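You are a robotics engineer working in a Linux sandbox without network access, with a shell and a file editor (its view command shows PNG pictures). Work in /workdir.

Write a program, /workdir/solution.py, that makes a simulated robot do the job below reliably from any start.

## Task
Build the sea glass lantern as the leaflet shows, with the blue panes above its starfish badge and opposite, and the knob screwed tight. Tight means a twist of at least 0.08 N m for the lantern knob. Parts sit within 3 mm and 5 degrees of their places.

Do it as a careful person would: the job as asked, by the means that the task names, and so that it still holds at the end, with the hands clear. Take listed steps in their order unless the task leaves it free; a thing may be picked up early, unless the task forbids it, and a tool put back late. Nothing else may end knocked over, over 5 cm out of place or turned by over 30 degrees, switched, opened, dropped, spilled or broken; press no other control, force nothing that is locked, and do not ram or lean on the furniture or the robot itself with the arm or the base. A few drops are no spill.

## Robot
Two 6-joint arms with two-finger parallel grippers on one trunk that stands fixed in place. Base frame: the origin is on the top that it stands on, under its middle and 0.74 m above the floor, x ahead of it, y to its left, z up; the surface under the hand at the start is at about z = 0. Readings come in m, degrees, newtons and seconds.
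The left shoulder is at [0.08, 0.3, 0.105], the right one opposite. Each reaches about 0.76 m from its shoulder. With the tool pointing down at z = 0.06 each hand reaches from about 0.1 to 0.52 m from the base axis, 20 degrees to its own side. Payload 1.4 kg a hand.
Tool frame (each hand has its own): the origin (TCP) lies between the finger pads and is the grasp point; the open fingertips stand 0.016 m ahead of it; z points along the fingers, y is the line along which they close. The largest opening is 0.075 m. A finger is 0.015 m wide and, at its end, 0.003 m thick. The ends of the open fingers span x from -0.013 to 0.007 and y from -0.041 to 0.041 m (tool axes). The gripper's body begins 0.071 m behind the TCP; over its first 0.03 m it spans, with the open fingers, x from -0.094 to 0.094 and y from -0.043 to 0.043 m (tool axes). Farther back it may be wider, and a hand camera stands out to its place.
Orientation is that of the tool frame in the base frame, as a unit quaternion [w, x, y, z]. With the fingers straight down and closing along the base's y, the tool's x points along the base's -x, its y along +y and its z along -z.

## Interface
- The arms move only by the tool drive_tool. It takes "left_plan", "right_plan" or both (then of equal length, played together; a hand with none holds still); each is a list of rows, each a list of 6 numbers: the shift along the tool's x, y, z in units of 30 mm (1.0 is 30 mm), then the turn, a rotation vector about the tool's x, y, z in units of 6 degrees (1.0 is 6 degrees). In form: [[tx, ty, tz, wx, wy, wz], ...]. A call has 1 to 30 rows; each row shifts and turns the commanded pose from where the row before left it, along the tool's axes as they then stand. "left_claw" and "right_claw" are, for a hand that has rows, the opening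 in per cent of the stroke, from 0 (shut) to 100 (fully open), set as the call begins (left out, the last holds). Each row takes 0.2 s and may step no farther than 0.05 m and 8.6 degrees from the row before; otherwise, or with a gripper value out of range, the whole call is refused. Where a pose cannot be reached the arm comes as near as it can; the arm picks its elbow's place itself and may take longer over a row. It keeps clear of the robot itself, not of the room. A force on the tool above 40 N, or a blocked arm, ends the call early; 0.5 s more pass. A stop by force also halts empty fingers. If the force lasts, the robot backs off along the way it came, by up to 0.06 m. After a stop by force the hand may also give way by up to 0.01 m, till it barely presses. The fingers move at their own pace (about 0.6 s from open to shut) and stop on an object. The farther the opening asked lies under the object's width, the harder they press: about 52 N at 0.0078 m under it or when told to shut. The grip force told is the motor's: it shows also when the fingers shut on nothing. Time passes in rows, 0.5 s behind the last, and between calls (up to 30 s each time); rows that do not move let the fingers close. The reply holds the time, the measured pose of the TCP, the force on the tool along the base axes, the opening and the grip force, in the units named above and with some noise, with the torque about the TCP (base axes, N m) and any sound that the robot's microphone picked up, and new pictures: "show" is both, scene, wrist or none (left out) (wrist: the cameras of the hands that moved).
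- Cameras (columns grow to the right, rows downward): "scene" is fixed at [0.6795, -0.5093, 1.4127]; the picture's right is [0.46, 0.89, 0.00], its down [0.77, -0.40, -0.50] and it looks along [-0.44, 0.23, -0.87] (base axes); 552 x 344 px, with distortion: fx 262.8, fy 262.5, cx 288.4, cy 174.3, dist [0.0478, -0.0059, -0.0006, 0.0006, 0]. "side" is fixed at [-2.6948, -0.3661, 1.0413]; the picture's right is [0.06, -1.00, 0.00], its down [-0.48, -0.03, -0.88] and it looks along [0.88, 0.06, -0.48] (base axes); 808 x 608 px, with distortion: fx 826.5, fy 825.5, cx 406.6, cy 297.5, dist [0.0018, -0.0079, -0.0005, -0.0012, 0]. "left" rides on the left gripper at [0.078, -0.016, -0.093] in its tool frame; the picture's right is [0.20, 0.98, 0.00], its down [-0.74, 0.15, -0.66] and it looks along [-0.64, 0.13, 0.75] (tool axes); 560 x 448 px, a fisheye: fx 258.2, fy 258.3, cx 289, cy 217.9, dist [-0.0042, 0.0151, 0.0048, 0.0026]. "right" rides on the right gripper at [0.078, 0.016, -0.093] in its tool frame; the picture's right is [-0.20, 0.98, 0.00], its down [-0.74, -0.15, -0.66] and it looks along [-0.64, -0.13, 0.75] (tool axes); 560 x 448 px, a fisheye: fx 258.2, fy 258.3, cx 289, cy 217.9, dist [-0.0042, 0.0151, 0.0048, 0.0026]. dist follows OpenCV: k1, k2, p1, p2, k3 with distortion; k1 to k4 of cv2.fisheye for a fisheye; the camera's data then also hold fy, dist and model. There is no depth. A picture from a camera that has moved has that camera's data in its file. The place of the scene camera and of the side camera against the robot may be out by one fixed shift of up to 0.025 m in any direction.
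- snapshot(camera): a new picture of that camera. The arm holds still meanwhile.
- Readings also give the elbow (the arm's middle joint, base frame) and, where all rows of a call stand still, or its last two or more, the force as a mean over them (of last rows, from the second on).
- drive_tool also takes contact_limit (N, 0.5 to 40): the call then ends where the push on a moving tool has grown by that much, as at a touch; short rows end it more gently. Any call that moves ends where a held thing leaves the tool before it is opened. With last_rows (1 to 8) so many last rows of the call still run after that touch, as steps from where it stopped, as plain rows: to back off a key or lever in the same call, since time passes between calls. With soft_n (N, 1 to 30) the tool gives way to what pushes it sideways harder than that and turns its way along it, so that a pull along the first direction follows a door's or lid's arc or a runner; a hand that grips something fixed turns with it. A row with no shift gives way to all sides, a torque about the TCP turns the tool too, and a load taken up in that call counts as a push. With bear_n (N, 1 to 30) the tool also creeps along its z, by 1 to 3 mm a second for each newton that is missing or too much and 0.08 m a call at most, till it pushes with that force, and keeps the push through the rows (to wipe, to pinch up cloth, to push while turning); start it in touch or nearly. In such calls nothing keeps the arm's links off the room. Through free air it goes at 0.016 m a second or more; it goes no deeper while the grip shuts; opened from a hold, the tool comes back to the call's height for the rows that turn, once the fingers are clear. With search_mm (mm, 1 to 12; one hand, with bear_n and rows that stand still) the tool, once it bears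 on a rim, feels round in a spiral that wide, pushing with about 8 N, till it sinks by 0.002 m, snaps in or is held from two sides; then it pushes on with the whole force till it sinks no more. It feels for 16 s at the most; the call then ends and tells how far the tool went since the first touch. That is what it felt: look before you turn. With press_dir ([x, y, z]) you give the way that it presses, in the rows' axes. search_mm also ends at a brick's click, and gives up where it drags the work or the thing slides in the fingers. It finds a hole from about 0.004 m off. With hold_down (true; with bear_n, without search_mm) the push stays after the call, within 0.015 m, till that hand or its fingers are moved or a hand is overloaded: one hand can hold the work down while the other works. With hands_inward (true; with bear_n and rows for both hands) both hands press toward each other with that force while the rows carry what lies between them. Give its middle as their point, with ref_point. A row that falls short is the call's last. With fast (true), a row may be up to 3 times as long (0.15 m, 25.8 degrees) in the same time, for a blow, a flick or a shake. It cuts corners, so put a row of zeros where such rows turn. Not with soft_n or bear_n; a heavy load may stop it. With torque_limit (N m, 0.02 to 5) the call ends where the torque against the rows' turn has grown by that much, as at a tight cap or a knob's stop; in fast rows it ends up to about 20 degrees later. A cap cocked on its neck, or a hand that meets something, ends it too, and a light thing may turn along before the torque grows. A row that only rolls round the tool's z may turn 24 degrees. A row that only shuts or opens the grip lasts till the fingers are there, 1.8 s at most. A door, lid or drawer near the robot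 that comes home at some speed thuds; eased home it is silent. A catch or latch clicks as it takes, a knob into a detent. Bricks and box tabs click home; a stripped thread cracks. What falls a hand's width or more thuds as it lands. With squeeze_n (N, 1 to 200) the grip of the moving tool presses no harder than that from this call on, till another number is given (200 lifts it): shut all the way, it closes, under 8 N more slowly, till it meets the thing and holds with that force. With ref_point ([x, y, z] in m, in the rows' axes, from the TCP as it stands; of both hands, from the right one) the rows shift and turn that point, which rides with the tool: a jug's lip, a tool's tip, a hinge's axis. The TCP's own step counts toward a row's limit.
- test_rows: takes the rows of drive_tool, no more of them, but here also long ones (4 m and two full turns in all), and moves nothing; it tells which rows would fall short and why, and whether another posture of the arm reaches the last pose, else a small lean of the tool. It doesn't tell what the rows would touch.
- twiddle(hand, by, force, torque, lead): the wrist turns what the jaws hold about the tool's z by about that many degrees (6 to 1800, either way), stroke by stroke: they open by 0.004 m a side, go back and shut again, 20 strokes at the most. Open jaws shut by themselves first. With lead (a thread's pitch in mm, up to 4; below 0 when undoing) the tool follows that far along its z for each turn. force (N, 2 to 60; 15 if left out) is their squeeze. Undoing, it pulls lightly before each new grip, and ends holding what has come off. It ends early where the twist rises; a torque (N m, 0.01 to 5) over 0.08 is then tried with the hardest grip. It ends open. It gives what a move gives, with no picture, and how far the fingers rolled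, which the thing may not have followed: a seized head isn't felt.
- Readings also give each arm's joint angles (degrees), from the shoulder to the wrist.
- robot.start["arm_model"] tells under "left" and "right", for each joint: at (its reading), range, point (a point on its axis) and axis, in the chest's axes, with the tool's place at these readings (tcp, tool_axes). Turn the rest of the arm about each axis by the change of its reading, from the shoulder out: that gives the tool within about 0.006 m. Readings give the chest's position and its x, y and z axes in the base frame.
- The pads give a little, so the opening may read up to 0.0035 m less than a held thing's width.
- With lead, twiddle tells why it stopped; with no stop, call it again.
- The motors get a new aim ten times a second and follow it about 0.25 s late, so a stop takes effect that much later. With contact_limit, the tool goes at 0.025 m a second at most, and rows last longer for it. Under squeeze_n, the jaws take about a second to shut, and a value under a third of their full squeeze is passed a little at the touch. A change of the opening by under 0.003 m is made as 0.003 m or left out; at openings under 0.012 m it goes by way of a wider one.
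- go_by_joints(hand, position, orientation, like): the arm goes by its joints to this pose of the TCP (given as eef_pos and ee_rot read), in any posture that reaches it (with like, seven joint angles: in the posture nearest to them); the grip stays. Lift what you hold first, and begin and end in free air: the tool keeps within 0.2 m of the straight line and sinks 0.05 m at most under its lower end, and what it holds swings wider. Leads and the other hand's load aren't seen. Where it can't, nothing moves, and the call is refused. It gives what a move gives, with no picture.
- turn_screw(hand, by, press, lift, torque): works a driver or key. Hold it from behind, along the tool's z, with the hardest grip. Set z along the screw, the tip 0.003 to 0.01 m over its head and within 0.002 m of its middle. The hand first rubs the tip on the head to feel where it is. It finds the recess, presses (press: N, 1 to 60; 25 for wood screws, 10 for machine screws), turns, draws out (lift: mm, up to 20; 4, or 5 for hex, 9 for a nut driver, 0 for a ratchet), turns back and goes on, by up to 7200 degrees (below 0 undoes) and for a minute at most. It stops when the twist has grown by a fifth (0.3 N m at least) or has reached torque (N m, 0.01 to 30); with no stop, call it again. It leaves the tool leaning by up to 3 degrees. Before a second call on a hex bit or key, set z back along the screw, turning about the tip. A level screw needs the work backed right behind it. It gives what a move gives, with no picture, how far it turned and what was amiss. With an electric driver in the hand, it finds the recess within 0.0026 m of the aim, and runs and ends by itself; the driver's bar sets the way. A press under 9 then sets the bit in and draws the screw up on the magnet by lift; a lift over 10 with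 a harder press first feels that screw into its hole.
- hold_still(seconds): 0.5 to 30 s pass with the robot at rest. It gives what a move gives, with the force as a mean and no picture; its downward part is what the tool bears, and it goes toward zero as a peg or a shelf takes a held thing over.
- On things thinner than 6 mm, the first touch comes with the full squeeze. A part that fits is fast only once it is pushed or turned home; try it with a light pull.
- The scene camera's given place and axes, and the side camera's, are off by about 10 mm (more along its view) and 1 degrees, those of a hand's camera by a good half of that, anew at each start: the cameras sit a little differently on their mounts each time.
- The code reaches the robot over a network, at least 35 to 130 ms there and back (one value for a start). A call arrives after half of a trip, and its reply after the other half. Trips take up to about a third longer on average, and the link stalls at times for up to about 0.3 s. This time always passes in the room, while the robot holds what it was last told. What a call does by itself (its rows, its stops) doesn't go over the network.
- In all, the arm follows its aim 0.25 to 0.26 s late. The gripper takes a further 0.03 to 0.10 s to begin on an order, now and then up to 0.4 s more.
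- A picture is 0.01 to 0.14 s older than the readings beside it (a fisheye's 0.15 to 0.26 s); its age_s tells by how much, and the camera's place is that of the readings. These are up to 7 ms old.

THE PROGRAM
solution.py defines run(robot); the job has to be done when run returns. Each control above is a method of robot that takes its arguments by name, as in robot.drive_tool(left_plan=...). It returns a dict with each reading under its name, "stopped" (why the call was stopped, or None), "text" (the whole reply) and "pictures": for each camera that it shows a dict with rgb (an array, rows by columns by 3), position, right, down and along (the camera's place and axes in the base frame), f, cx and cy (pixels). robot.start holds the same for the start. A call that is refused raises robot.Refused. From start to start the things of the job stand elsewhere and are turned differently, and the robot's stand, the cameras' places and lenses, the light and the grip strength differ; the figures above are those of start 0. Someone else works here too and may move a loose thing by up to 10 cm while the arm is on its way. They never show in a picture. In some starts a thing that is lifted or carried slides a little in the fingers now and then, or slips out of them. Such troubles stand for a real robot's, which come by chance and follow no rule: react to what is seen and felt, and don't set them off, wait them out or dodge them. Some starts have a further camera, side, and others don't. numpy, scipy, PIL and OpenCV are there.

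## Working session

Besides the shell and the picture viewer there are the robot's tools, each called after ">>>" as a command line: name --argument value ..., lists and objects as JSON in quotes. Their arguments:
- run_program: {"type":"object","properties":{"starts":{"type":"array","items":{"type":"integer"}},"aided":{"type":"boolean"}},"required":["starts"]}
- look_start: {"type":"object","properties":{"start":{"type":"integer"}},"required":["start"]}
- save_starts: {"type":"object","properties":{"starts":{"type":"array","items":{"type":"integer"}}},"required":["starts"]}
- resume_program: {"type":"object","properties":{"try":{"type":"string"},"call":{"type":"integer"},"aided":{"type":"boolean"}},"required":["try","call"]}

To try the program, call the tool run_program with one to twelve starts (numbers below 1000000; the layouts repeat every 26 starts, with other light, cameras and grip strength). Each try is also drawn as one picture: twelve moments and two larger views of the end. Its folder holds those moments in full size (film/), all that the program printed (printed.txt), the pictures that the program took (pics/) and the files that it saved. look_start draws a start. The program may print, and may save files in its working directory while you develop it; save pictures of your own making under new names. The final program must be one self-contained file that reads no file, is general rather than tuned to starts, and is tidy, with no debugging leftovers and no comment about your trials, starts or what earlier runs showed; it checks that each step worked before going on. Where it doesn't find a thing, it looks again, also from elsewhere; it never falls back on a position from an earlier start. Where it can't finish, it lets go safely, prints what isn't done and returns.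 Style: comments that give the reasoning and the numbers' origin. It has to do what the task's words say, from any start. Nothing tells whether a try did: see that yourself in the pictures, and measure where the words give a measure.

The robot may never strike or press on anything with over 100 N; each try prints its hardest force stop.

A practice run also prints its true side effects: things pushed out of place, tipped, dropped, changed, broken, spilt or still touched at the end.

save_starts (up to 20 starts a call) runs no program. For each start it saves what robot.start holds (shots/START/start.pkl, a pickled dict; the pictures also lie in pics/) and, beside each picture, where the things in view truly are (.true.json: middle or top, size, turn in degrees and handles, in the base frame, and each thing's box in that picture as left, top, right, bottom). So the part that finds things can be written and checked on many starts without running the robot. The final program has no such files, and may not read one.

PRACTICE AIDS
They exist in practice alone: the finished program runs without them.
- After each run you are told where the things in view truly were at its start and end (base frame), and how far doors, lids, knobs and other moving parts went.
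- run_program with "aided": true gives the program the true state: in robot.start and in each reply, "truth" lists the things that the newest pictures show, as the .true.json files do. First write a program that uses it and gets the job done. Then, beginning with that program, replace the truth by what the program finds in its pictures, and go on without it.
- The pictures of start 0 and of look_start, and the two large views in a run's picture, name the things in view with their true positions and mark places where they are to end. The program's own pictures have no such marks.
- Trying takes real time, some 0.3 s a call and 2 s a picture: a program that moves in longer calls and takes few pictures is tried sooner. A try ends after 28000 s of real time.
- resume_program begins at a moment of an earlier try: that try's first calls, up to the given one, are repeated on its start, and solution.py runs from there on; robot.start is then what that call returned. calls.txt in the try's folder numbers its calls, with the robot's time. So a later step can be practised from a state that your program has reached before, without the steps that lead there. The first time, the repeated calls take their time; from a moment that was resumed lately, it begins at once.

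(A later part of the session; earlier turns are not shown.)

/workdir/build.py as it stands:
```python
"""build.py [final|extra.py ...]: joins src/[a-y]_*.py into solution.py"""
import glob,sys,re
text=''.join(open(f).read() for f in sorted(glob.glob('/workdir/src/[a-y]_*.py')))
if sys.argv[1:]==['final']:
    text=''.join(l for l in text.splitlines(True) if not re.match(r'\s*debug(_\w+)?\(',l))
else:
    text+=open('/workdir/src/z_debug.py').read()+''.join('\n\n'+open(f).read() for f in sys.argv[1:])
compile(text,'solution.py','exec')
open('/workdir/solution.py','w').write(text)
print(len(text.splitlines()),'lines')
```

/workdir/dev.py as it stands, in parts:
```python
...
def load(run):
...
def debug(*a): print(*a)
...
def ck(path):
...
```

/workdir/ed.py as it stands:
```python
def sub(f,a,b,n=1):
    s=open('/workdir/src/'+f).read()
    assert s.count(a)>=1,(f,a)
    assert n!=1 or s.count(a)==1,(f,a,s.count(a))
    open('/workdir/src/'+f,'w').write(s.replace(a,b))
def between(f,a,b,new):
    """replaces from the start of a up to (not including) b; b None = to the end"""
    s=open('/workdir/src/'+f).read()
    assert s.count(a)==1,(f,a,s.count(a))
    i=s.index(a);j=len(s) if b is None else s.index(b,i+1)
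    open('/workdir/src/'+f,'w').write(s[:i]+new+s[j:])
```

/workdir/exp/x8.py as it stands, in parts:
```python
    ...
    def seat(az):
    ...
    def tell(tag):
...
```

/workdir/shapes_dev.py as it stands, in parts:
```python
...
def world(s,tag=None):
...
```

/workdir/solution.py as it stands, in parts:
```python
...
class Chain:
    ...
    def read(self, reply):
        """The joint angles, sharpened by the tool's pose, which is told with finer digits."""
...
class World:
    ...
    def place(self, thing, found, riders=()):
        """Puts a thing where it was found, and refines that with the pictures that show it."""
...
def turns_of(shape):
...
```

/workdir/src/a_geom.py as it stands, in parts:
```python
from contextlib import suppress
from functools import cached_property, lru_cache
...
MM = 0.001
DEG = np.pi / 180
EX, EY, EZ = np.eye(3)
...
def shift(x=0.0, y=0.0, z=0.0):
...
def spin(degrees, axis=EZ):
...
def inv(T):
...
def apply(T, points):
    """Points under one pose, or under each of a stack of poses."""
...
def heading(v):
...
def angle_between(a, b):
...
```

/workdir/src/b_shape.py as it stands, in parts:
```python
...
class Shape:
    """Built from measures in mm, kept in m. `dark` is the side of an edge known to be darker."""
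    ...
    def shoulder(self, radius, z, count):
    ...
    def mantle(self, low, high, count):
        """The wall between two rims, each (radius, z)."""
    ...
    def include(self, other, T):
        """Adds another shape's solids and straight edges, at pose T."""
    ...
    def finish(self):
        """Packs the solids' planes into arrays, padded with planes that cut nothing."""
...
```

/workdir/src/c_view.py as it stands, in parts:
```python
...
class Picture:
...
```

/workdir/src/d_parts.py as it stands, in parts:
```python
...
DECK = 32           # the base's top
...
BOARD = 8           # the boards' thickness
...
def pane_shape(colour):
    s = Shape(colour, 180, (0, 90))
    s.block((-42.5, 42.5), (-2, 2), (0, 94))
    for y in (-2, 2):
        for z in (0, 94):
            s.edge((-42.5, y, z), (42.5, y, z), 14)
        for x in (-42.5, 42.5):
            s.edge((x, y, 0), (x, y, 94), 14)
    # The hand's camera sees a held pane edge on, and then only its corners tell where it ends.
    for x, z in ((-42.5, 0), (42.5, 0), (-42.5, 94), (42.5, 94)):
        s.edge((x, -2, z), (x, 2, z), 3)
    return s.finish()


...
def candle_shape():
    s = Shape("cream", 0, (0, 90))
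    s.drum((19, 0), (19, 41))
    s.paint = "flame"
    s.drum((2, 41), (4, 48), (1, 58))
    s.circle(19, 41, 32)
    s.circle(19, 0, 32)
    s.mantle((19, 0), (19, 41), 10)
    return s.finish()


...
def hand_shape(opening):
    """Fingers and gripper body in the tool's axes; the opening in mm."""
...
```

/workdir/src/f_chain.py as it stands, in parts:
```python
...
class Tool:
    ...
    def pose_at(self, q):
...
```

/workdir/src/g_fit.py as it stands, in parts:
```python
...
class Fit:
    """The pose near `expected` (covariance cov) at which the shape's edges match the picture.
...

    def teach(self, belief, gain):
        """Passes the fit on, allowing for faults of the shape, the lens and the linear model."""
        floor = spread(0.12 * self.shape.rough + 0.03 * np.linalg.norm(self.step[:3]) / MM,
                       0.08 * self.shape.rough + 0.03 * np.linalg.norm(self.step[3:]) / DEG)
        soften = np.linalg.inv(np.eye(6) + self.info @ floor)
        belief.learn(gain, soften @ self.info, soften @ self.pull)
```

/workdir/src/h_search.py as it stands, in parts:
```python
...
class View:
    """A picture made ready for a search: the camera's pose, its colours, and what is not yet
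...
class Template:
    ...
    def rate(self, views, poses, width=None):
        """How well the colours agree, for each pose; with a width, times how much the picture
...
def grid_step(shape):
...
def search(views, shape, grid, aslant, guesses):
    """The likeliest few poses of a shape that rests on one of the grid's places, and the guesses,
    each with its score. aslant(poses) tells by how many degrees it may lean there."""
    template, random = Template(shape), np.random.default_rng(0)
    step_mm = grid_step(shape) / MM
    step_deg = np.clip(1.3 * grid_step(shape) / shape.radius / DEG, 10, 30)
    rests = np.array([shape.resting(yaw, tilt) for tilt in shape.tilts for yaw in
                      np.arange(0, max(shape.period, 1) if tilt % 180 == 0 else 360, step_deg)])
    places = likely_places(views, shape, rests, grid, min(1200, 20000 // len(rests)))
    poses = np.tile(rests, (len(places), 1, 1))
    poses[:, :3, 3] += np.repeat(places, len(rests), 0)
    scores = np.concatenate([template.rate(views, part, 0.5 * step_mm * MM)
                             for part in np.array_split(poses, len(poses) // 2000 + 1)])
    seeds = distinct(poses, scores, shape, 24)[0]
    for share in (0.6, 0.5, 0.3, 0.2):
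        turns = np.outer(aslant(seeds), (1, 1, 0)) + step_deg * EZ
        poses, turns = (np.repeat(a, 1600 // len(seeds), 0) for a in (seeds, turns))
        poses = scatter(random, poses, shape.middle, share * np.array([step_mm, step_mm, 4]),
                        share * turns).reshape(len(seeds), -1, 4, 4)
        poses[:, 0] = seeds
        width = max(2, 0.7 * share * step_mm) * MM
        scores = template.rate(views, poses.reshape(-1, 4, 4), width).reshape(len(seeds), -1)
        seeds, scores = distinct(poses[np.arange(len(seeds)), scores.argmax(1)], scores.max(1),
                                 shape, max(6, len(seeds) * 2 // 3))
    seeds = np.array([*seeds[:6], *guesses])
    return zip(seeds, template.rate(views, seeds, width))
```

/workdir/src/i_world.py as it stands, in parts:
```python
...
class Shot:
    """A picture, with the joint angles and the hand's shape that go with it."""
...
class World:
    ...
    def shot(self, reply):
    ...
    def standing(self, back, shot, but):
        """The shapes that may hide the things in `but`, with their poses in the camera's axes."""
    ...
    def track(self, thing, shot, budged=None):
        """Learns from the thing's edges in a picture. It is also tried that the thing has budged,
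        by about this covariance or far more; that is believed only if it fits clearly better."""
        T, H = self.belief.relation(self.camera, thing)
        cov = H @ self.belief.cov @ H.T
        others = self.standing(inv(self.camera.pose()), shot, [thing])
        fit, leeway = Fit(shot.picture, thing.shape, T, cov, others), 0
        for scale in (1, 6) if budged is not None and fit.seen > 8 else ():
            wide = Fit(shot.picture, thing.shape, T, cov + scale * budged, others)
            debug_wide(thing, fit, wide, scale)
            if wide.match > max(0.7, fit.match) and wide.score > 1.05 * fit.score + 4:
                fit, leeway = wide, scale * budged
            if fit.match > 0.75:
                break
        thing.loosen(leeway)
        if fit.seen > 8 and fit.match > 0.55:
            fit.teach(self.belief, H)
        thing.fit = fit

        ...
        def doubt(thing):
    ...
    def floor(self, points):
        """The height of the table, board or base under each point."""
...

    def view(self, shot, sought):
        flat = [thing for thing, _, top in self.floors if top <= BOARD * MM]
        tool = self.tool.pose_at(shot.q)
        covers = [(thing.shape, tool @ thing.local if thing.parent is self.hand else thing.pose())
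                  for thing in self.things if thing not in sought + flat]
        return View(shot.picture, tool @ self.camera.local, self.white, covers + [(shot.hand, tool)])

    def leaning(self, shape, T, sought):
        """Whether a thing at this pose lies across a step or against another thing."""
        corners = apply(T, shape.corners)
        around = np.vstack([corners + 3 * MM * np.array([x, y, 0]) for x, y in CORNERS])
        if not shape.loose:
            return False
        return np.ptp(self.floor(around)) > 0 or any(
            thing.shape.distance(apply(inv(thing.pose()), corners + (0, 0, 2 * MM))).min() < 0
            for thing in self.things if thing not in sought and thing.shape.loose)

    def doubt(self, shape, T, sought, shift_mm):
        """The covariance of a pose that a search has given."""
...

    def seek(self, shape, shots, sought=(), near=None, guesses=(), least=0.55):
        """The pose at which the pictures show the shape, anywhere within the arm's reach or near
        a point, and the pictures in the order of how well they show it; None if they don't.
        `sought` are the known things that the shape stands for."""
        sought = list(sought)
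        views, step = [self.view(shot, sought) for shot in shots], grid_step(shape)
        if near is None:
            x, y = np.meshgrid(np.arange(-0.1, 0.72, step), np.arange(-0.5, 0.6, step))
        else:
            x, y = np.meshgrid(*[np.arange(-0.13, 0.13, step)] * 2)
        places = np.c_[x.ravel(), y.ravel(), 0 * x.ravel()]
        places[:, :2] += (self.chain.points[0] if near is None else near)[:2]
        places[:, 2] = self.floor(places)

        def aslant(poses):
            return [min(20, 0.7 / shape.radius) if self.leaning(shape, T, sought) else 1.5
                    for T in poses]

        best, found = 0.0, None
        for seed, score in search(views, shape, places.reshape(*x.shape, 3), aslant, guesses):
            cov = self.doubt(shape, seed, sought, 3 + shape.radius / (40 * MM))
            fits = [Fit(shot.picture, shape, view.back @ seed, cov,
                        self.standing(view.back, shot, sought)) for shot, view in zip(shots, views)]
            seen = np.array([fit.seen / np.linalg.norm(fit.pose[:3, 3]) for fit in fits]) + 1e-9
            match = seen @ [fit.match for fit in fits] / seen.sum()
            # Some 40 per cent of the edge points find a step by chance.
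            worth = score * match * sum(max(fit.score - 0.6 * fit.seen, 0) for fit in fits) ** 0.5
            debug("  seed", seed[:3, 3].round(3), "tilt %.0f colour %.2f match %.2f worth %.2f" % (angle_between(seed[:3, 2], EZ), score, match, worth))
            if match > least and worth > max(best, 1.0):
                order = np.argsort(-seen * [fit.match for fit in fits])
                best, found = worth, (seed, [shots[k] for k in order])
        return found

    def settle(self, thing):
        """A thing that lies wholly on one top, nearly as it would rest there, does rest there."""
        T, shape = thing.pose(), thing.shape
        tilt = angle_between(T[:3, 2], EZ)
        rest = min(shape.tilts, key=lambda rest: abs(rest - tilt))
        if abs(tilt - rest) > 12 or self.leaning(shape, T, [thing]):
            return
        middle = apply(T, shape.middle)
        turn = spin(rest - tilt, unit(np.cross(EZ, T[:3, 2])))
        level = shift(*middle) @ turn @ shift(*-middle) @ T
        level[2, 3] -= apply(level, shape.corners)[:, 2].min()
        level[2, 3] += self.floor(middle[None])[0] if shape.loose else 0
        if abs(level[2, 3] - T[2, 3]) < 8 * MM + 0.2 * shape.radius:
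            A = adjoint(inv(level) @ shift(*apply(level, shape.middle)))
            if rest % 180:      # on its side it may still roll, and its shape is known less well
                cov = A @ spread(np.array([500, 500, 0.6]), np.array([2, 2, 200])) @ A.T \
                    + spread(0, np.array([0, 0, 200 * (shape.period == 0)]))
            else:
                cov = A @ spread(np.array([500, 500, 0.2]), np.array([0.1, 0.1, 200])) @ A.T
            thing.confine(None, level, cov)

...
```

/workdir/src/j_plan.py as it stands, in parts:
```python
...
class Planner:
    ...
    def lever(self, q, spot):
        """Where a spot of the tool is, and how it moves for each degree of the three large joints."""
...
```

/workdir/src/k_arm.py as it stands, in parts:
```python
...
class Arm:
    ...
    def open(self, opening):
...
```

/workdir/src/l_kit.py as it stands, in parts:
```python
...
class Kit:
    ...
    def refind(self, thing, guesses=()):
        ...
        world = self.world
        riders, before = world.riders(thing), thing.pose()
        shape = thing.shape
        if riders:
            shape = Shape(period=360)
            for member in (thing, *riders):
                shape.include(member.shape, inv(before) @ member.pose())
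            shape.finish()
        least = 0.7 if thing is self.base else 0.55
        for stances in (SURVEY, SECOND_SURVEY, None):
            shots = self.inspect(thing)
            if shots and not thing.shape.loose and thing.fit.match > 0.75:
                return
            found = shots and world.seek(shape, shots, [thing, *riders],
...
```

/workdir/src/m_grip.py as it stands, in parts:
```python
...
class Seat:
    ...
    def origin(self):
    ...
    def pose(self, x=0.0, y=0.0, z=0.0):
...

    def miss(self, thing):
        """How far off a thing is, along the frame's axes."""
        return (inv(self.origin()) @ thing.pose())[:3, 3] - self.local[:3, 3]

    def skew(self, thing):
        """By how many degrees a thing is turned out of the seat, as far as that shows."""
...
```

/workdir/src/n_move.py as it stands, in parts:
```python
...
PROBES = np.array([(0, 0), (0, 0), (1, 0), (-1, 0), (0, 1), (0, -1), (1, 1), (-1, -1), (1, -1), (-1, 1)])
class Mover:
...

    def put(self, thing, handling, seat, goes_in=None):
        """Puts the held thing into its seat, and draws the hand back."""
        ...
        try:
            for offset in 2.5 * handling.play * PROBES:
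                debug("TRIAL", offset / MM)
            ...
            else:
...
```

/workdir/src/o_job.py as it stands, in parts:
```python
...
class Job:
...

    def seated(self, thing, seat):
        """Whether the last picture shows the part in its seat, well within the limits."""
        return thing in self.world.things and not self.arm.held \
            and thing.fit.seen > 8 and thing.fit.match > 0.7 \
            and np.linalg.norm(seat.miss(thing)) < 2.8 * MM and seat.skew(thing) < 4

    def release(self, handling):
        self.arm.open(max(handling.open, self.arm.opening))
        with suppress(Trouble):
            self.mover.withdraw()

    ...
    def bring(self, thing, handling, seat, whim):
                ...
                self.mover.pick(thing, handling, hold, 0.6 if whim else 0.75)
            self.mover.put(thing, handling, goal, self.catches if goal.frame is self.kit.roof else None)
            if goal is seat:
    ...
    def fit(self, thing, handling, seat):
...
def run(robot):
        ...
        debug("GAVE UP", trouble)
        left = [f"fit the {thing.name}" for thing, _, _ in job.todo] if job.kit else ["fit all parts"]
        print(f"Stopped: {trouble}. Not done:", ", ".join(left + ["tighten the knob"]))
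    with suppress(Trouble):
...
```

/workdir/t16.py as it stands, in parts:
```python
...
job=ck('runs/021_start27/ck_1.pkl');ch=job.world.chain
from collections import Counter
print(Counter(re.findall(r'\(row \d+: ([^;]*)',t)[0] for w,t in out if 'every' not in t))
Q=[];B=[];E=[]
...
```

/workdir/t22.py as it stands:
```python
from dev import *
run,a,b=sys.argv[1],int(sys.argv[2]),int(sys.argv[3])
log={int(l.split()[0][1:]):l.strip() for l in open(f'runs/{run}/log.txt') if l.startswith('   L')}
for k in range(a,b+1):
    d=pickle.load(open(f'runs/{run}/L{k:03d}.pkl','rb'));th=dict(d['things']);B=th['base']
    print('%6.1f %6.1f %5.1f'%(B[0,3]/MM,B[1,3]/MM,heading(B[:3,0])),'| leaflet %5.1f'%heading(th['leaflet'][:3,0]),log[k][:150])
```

View /workdir/v/m.png

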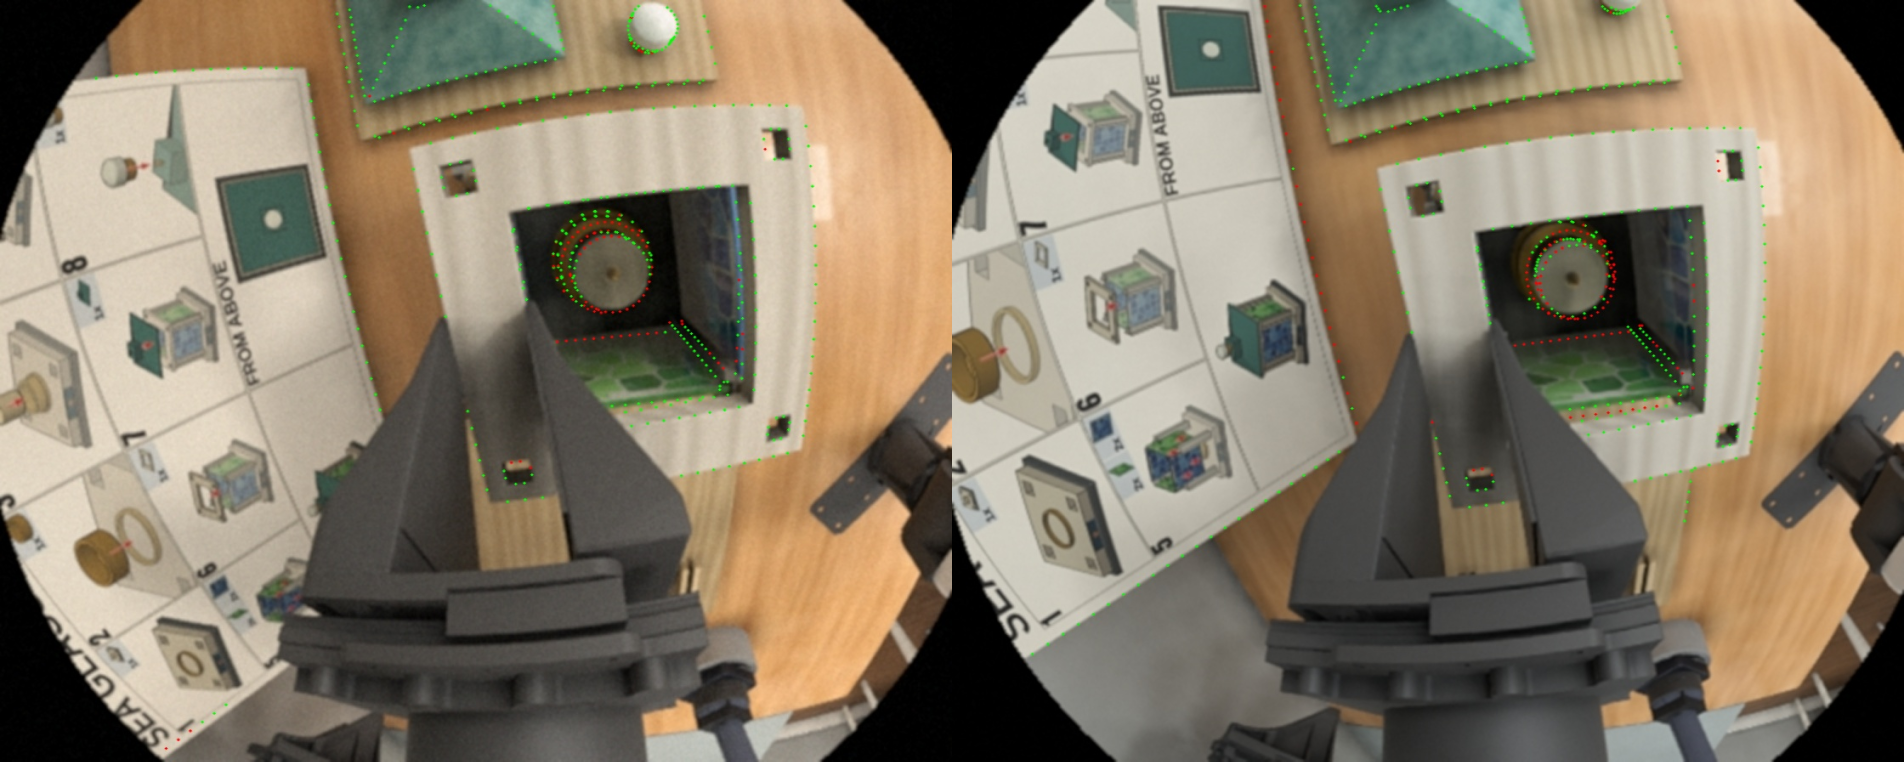

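```bash
cd /workdir && cat > /tmp/e2.py <<'EOF'
from ed import *
sub('i_world.py','''        for scale in (1, 6) if budged is not None and fit.seen > 8 else ():
''','''        if fit.seen < 8 or not thing.shape.loose and fit.lever() < 2:
            budged = None       # too little shows to tell
        for scale in () if budged is None else (1, 6):
''')
sub('g_fit.py','''    def teach(self, belief, gain):''','''    def lever(self):
        """By how many pixels a degree of turn about z shifts the edges, all taken together."""
        return np.sqrt(self.outline.slope[:, 5] ** 2 @ self.outline.weight) * DEG

    def teach(self, belief, gain):''')
sub('d_parts.py','''    s = Shape(colour, 180, (0, 90))''','''    s = Shape(colour, 180, (0, 90), rough=2)''')
sub('d_parts.py','''    s.mantle((19, 0), (19, 41), 10)
''','''    s.mantle((19, 0), (19, 41), 10)
    s.shoulder(4, 47.5, 12)
''')
sub('m_grip.py','''    def miss(self, thing):
        """How far off a thing is, along the frame's axes."""
        return (inv(self.origin()) @ thing.pose())[:3, 3] - self.local[:3, 3]
''','''    def miss(self, thing, spot=(0, 0, 0)):
        """How far off a spot of a thing is, along the frame's axes."""
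        return apply(inv(self.origin()) @ thing.pose(), spot) - apply(self.local, spot)
''')
between('o_job.py','    def seated(self','    def release(','''    def seated(self, thing, seat):
        """Whether the last picture shows the part in its seat. It cannot truly lie too deep, but
        a rounded rim makes it seem so."""
        miss = seat.miss(thing, thing.shape.middle)
        miss[2] *= 1 if miss[2] > 0 else 0.3
        return thing in self.world.things and not self.arm.held \\
            and thing.fit.seen > 8 and thing.fit.match > 0.7 \\
            and np.linalg.norm(miss) < 2.8 * MM and seat.skew(thing) < 5

''')
sub('n_move.py','''    def put(self, thing, handling, seat, goes_in=None):''','''    def put(self, thing, handling, seat, trials=6, goes_in=None):''')
sub('n_move.py','handling.play * PROBES:','handling.play * PROBES[:trials]:')
sub('o_job.py','''            self.mover.put(thing, handling, goal, self.catches if goal.frame is self.kit.roof else None)''',
'''            self.mover.put(thing, handling, goal, 6 + whim,
                           self.catches if goal.frame is self.kit.roof else None)''')
sub('o_job.py','''        left = [f"fit the {thing.name}" for thing, _, _ in job.todo] if job.kit else ["fit all parts"]
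        print(f"Stopped: {trouble}. Not done:", ", ".join(left + ["tighten the knob"]))''',
'''        counts = Counter(thing.name for thing, _, _ in job.todo)
        left = [f"fit {count} x {name}" for name, count in counts.items()] if job.kit else ["fit the parts"]
        print(f"Stopped: {trouble}. Not done:", ", ".join(left + ["tighten the knob"]))''')
sub('a_geom.py','from contextlib import suppress','from collections import Counter\nfrom contextlib import suppress')
# search on the base as well
between('i_world.py','    def view(self, shot, sought):','    def leaning(','''    def view(self, shot, sought, lowest=BOARD):
        """Known things are masked out, but for the tops up to a height (mm)."""
        flat = [thing for thing, _, top in self.floors if top <= lowest * MM]
        tool = self.tool.pose_at(shot.q)
        covers = [(thing.shape, tool @ thing.local if thing.parent is self.hand else thing.pose())
                  for thing in self.things if thing not in sought + flat]
        return View(shot.picture, tool @ self.camera.local, self.white, covers + [(shot.hand, tool)])

''')
EOF
python /tmp/e2.py; sed -n 1,22p src/a_geom.py; sed -n 10,24p src/b_shape.py; sed -n 83,105p src/b_shape.py
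```

```text
from collections import Counter
from contextlib import suppress
from functools import cached_property, lru_cache

import cv2
import numpy as np
from scipy.linalg import block_diag
from scipy.optimize import lsq_linear
from scipy.sparse.csgraph import dijkstra
from scipy.spatial import ConvexHull
from scipy.spatial.transform import Rotation

MM = 0.001
DEG = np.pi / 180
EX, EY, EZ = np.eye(3)


# ----------------------------------------------------------------------------------------------
# Poses. A pose is a 4 x 4 matrix; a twist is (shift, rotation vector).
# ----------------------------------------------------------------------------------------------

def rot(vector):
class Shape:
    """Built from measures in mm, kept in m. `dark` is the side of an edge known to be darker."""

    def __init__(self, paint="pale", period=90, tilts=(0,), rough=1):
        self.paint = paint              # the colour of the solids added next
        self.period = period            # the turn about z after which it looks the same; 0: round
        self.tilts = tilts              # the turns about x at which it can rest on a table
        self.rough = rough              # how much less exact than usual its measures are
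        self.solids = []                # (convex hull, colour)
        self.mantles = []               # round walls, whose outline depends on the view
        self.points, self.tangents, self.dark = (np.zeros((0, 3)) for _ in range(3))
        self.line = np.zeros(0, int)    # which edge each point belongs to
        self.lines = 0
        self.blunt = []                 # the edges that show only where they bound the shape

    def include(self, other, T):
        """Adds another shape's solids and straight edges, at pose T."""
        self.solids += [(ConvexHull(apply(T, hull.points)), paint) for hull, paint in other.solids]
        for k in range(other.lines):
            on = other.line == k
            self._add(apply(T, other.points[on]) / MM, other.tangents[on] @ T[:3, :3].T,
                      other.dark[on] @ T[:3, :3].T)

    def finish(self):
        """Packs the solids' planes into arrays, padded with planes that cut nothing."""
        planes = [np.unique(hull.equations.round(7), axis=0) for hull, _ in self.solids]
        self.normals = np.zeros((len(planes), max(map(len, planes)), 3), np.float32)
        self.offsets = np.ones(self.normals.shape[:2], np.float32)
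        for k, own in enumerate(planes):
            self.normals[k, :len(own)], self.offsets[k, :len(own)] = own[:, :3], -own[:, 3]
        self.corners = np.vstack([hull.points for hull, _ in self.solids])
        self.low, self.high = self.corners.min(0), self.corners.max(0)
        self.middle = (self.low + self.high) / 2
        self.radius = np.linalg.norm(self.corners - self.middle, axis=1).max()
        self.loose = self.radius < 0.1      # a part, not the base, a board or the leaflet
        return self

    @cached_property
```

```bash
cd /workdir && cat > /tmp/e3.py <<'EOF'
from ed import *
between('i_world.py','    def seek(self','    def settle(','''    def seek(self, shape, shots, sought=(), near=None, guesses=(), least=0.55):
        """The pose at which the pictures show the shape, anywhere within the arm's reach or near
        a point, and the pictures in the order of how well they show it; None if they don't.
        `sought` are the known things that the shape stands for."""
        sought, step = list(sought), grid_step(shape)
        if near is None:
            x, y = np.meshgrid(np.arange(-0.1, 0.72, step), np.arange(-0.5, 0.6, step))
        else:
            x, y = np.meshgrid(*[np.arange(-0.13, 0.13, step)] * 2)
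        grid = np.stack([x, y, 0 * x], 2) + (self.chain.points[0] if near is None else near)
        grid[..., 2] = shape.loose * self.floor(grid.reshape(-1, 3)).reshape(x.shape)

        def aslant(poses):
            return [min(20, 0.7 / shape.radius) if self.leaning(shape, T, sought) else 1.5
                    for T in poses]

        # A part that was known may have fallen on the base, which looks much like some parts.
        searches = [(BOARD, least), (DECK, 0.75)][:2 if sought and shape.loose else 1]
        best, found = 1.0, None
        for lowest, needed in searches:
            views = [self.view(shot, sought, lowest) for shot in shots]
            for seed, score in search(views, shape, grid, aslant, guesses):
                cov = self.doubt(shape, seed, sought, 3 + shape.radius / (40 * MM))
                fits = [Fit(shot.picture, shape, view.back @ seed, cov,
                            self.standing(view.back, shot, sought))
                        for shot, view in zip(shots, views)]
                seen = np.array([fit.seen / np.linalg.norm(fit.pose[:3, 3]) for fit in fits])
                shown = seen * [fit.match for fit in fits]
                match = shown.sum() / (seen.sum() + 1e-9)
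                # Some 40 per cent of the edge points find a step by chance.
                worth = score * match * sum(max(fit.score - 0.6 * fit.seen, 0) for fit in fits) ** 0.5
                debug("  seed", seed[:3, 3].round(3), "tilt %.0f colour %.2f match %.2f worth %.2f" % (angle_between(seed[:3, 2], EZ), score, match, worth))
                if match > needed and worth > best:
                    best, found = worth, (seed, [shots[k] for k in np.argsort(-shown)])
        return found

''')
sub('h_search.py','''    seeds = np.array([*seeds[:6], *guesses])
    return zip(seeds, template.rate(views, seeds, width))''','''    # A guess may lie in front of known things, whose pixels are masked; its edges will tell.
    floors = [0] * len(seeds[:6]) + [0.3] * len(guesses)
    seeds = np.array([*seeds[:6], *guesses])
    return zip(seeds, np.maximum(template.rate(views, seeds, width), floors))''')
EOF
python /tmp/e3.py; cat > t23.py <<'EOF'
"""t23.py run ck name k1 k2 [dx dy yaw]: offline seek of a thing on stored looks"""
from dev import *
run,c,name=sys.argv[1:4];ks=list(map(int,sys.argv[4].split(',')));dx,dy,yaw=map(float,sys.argv[5:8]) if len(sys.argv)>5 else (0,0,0)
job=ck(f'runs/{run}/ck_{c}.pkl');w=job.world
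shots=[]
for k in ks:
    d=pickle.load(open(f'runs/{run}/L{k:03d}.pkl','rb'));shots.append(Shot(Picture(d['data']),d['q'],hand_shape(round(d['opening']/MM,1))))
thing=[t for t in w.things if t.name.endswith(name)][0]
truth_=[T for n,T in d['things'] if n.endswith(name)][0]
if name=='base': thing.local=shift(dx*MM,dy*MM)@thing.local@spin(yaw)
riders,before=w.riders(thing),thing.pose();shape=thing.shape
if riders:
    shape=Shape(period=360)
    for m in (thing,*riders): shape.include(m.shape,inv(before)@m.pose())
    shape.finish()
t=time.time()
f=w.seek(shape,shots,[thing,*riders],truth_[:3,3]+(dx*MM,dy*MM,0),[thing.pose()],0.7 if name=='base' else .55)
print(time.time()-t,'truth',truth_[:3,3],heading(truth_[:3,0]),'found',f and (f[0][:3,3],heading(f[0][:3,0])))
EOF
python t23.py 024_start114 1 candle 28,29 | tail -16; python t23.py 024_start108 11 base 100,101 50 -30 15; python t23.py 024_start105 13 base 139,140 50 -30 15
```

```text
  seed [ 0.446 -0.305  0.042] tilt 129 colour 0.17 match 0.59 worth 0.51
  seed [ 0.438 -0.315  0.039] tilt 131 colour 0.17 match 0.54 worth 0.43
  seed [ 0.438 -0.277  0.037] tilt 118 colour 0.15 match 0.53 worth 0.39
  seed [ 0.418 -0.322  0.017] tilt 71 colour 0.15 match 0.56 worth 0.43
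  seed [ 0.445 -0.283  0.026] tilt 92 colour 0.15 match 0.71 worth 0.66
  seed [ 0.427 -0.308  0.02 ] tilt 73 colour 0.14 match 0.58 worth 0.41
  seed [ 0.254 -0.114  0.008] tilt 0 colour 0.30 match 0.25 worth 0.00
  seed [ 0.403 -0.119  0.064] tilt 127 colour 0.22 match 0.45 worth 0.33
  seed [ 0.398 -0.142  0.045] tilt 81 colour 0.22 match 0.54 worth 0.53
  seed [ 0.386 -0.103  0.054] tilt 96 colour 0.21 match 0.35 worth 0.08
  seed [ 0.424 -0.174  0.037] tilt 75 colour 0.21 match 0.51 worth 0.46
  seed [ 0.367 -0.129  0.049] tilt 92 colour 0.20 match 0.40 worth 0.21
  seed [ 0.254 -0.114  0.008] tilt 0 colour 0.30 match 0.25 worth 0.00
1.6055586338043213 truth [ 0.39  -0.173  0.034] -58.67782076476462 found None
  seed [ 0.39  -0.254 -0.003] tilt 1 colour 0.15 match 0.56 worth 1.08
  seed [ 0.449 -0.237  0.   ] tilt 3 colour 0.12 match 0.33 worth 0.00
  seed [ 0.355 -0.192 -0.002] tilt 3 colour 0.11 match 0.34 worth 0.13
  seed [ 0.453 -0.293 -0.004] tilt 2 colour 0.10 match 0.30 worth 0.00
  seed [ 0.352 -0.148  0.003] tilt 2 colour 0.09 match 0.28 worth 0.07
  seed [ 0.44  -0.195  0.003] tilt 1 colour 0.09 match 0.33 worth 0.03
  seed [ 0.438 -0.282 -0.   ] tilt 0 colour 0.30 match 0.30 worth 0.00
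3.6107754707336426 truth [ 0.389 -0.252 -0.   ] -46.15549053843448 found None
  seed [ 0.403 -0.193 -0.005] tilt 2 colour 0.26 match 0.66 worth 2.69
  seed [ 0.46  -0.192 -0.   ] tilt 1 colour 0.08 match 0.33 worth 0.18
  seed [ 0.312 -0.165  0.003] tilt 3 colour 0.07 match 0.31 worth 0.10
  seed [ 0.416 -0.25  -0.   ] tilt 1 colour 0.06 match 0.29 worth 0.00
  seed [ 0.453 -0.079  0.002] tilt 3 colour 0.05 match 0.37 worth 0.13
  seed [ 0.429 -0.325  0.006] tilt 1 colour 0.05 match 0.22 worth 0.00
  seed [ 0.449 -0.215 -0.   ] tilt 0 colour 0.30 match 0.38 worth 0.82
4.598905801773071 truth [ 0.399 -0.184 -0.   ] -45.282291282887535 found None
```

```bash
cd /workdir && python - <<'EOF'
from ed import *
sub('l_kit.py','''        least = 0.7 if thing is self.base else 0.55
''','''        least = 0.5 if riders else 0.7 if thing is self.base else 0.55     # joints hide edges
''')
EOF
sed -i "s/0.7 if name=='base' else .55)/0.5 if riders else .55)/" t23.py; cat >> t23.py <<'EOF'
if f:
    T=max(f[0] @ turns_of(thing.shape), key=lambda turned: turned[:3, 0] @ before[:3, 0])
    w.place(thing,(T,f[1]),riders);w.settle(thing);T=thing.pose();print('placed',T[:3,3],heading(T[:3,0]),[(t.name[:4],round(t.fit.match,2)) for t in (thing,*riders)])
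EOF
python t23.py 024_start108 11 base 100,101 50 -30 15|tail -2; python t23.py 024_start105 13 base 139,140 50 -30 15|tail -2; python t23.py 024_start126 11 base 94,95 -50 -30 -25|tail -2; python build.py && python -m pyflakes solution.py | head
```

```text
4.028892278671265 truth [ 0.389 -0.252 -0.   ] -46.15549053843448 found (array([ 0.39 , -0.254, -0.003]), np.float64(132.6141765947411))
placed [ 0.388 -0.252 -0.   ] -45.76651586369133 [('base', np.float64(0.75)), ('top ', np.float64(0.37)), ('gree', 0.0), ('blue', 0.0), ('gree', np.float64(0.74)), ('blue', 0.0), ('post', np.float64(0.95)), ('post', 0.0), ('post', np.float64(0.37)), ('post', 0.0), ('cand', 0.0), ('cand', 0.0)]
5.11993932723999 truth [ 0.399 -0.184 -0.   ] -45.282291282887535 found (array([ 0.403, -0.193, -0.005]), np.float64(124.8935817469992))
placed [ 0.4   -0.184  0.   ] -46.183878695823424 [('base', np.float64(0.8)), ('roof', np.float64(0.61)), ('top ', np.float64(0.64)), ('gree', 0.0), ('blue', 0.0), ('gree', 0.0), ('blue', 0.0), ('post', np.float64(0.95)), ('post', np.float64(0.98)), ('post', 0.0), ('post', 0.0), ('cand', 0.0), ('cand', 0.0), ('knob', np.float64(0.47))]
3.3100991249084473 truth [ 0.383 -0.231 -0.   ] -43.86920501199093 found (array([ 0.384, -0.229, -0.003]), np.float64(49.117038854241976))
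placed [ 0.383 -0.233 -0.   ] -44.03299190301753 [('base', np.float64(0.7)), ('top ', np.float64(0.34)), ('gree', 0.0), ('blue', 0.0), ('gree', 0.0), ('blue', 0.0), ('post', np.float64(0.5)), ('post', np.float64(0.95)), ('post', 0.0), ('post', 0.0), ('cand', 0.0), ('cand', 0.0)]
2572 lines
python3.13: No module named pyflakes
```

```bash
cd /workdir && python build.py && python -c "import ast;ast.parse(open('solution.py').read());print('ok')" && grep -n "def lever\|searches =\|floors = \[0\]\|legs = np.array_split\|askew" solution.py && python t8.py names 0 10 2>&1 | tail -8; python -c "print([(s,s%26) for s in range(130,156)])"
```

```text
2572 lines
ok
865:    def lever(self):
1047:    floors = [0] * len(seeds[:6]) + [0.3] * len(guesses)
1238:        searches = [(BOARD, least), (DECK, 0.75)][:2 if sought and shape.loose else 1]
1379:    def lever(self, q, spot):
2044:        askew = 0.3 if thing.shape.period else 50
2045:        thing.confine(world.hand, inv(hold), in_pads(thing, (50, 0.2, 50), (askew, 50, askew)))
2379:        legs = np.array_split(np.arange(1, len(headings)), (len(headings) + 5) // 7)
== layout 0
== layout 10
[(130, 0), (131, 1), (132, 2), (133, 3), (134, 4), (135, 5), (136, 6), (137, 7), (138, 8), (139, 9), (140, 10), (141, 11), (142, 12), (143, 13), (144, 14), (145, 15), (146, 16), (147, 17), (148, 18), (149, 19), (150, 20), (151, 21), (152, 22), (153, 23), (154, 24), (155, 25)]
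```

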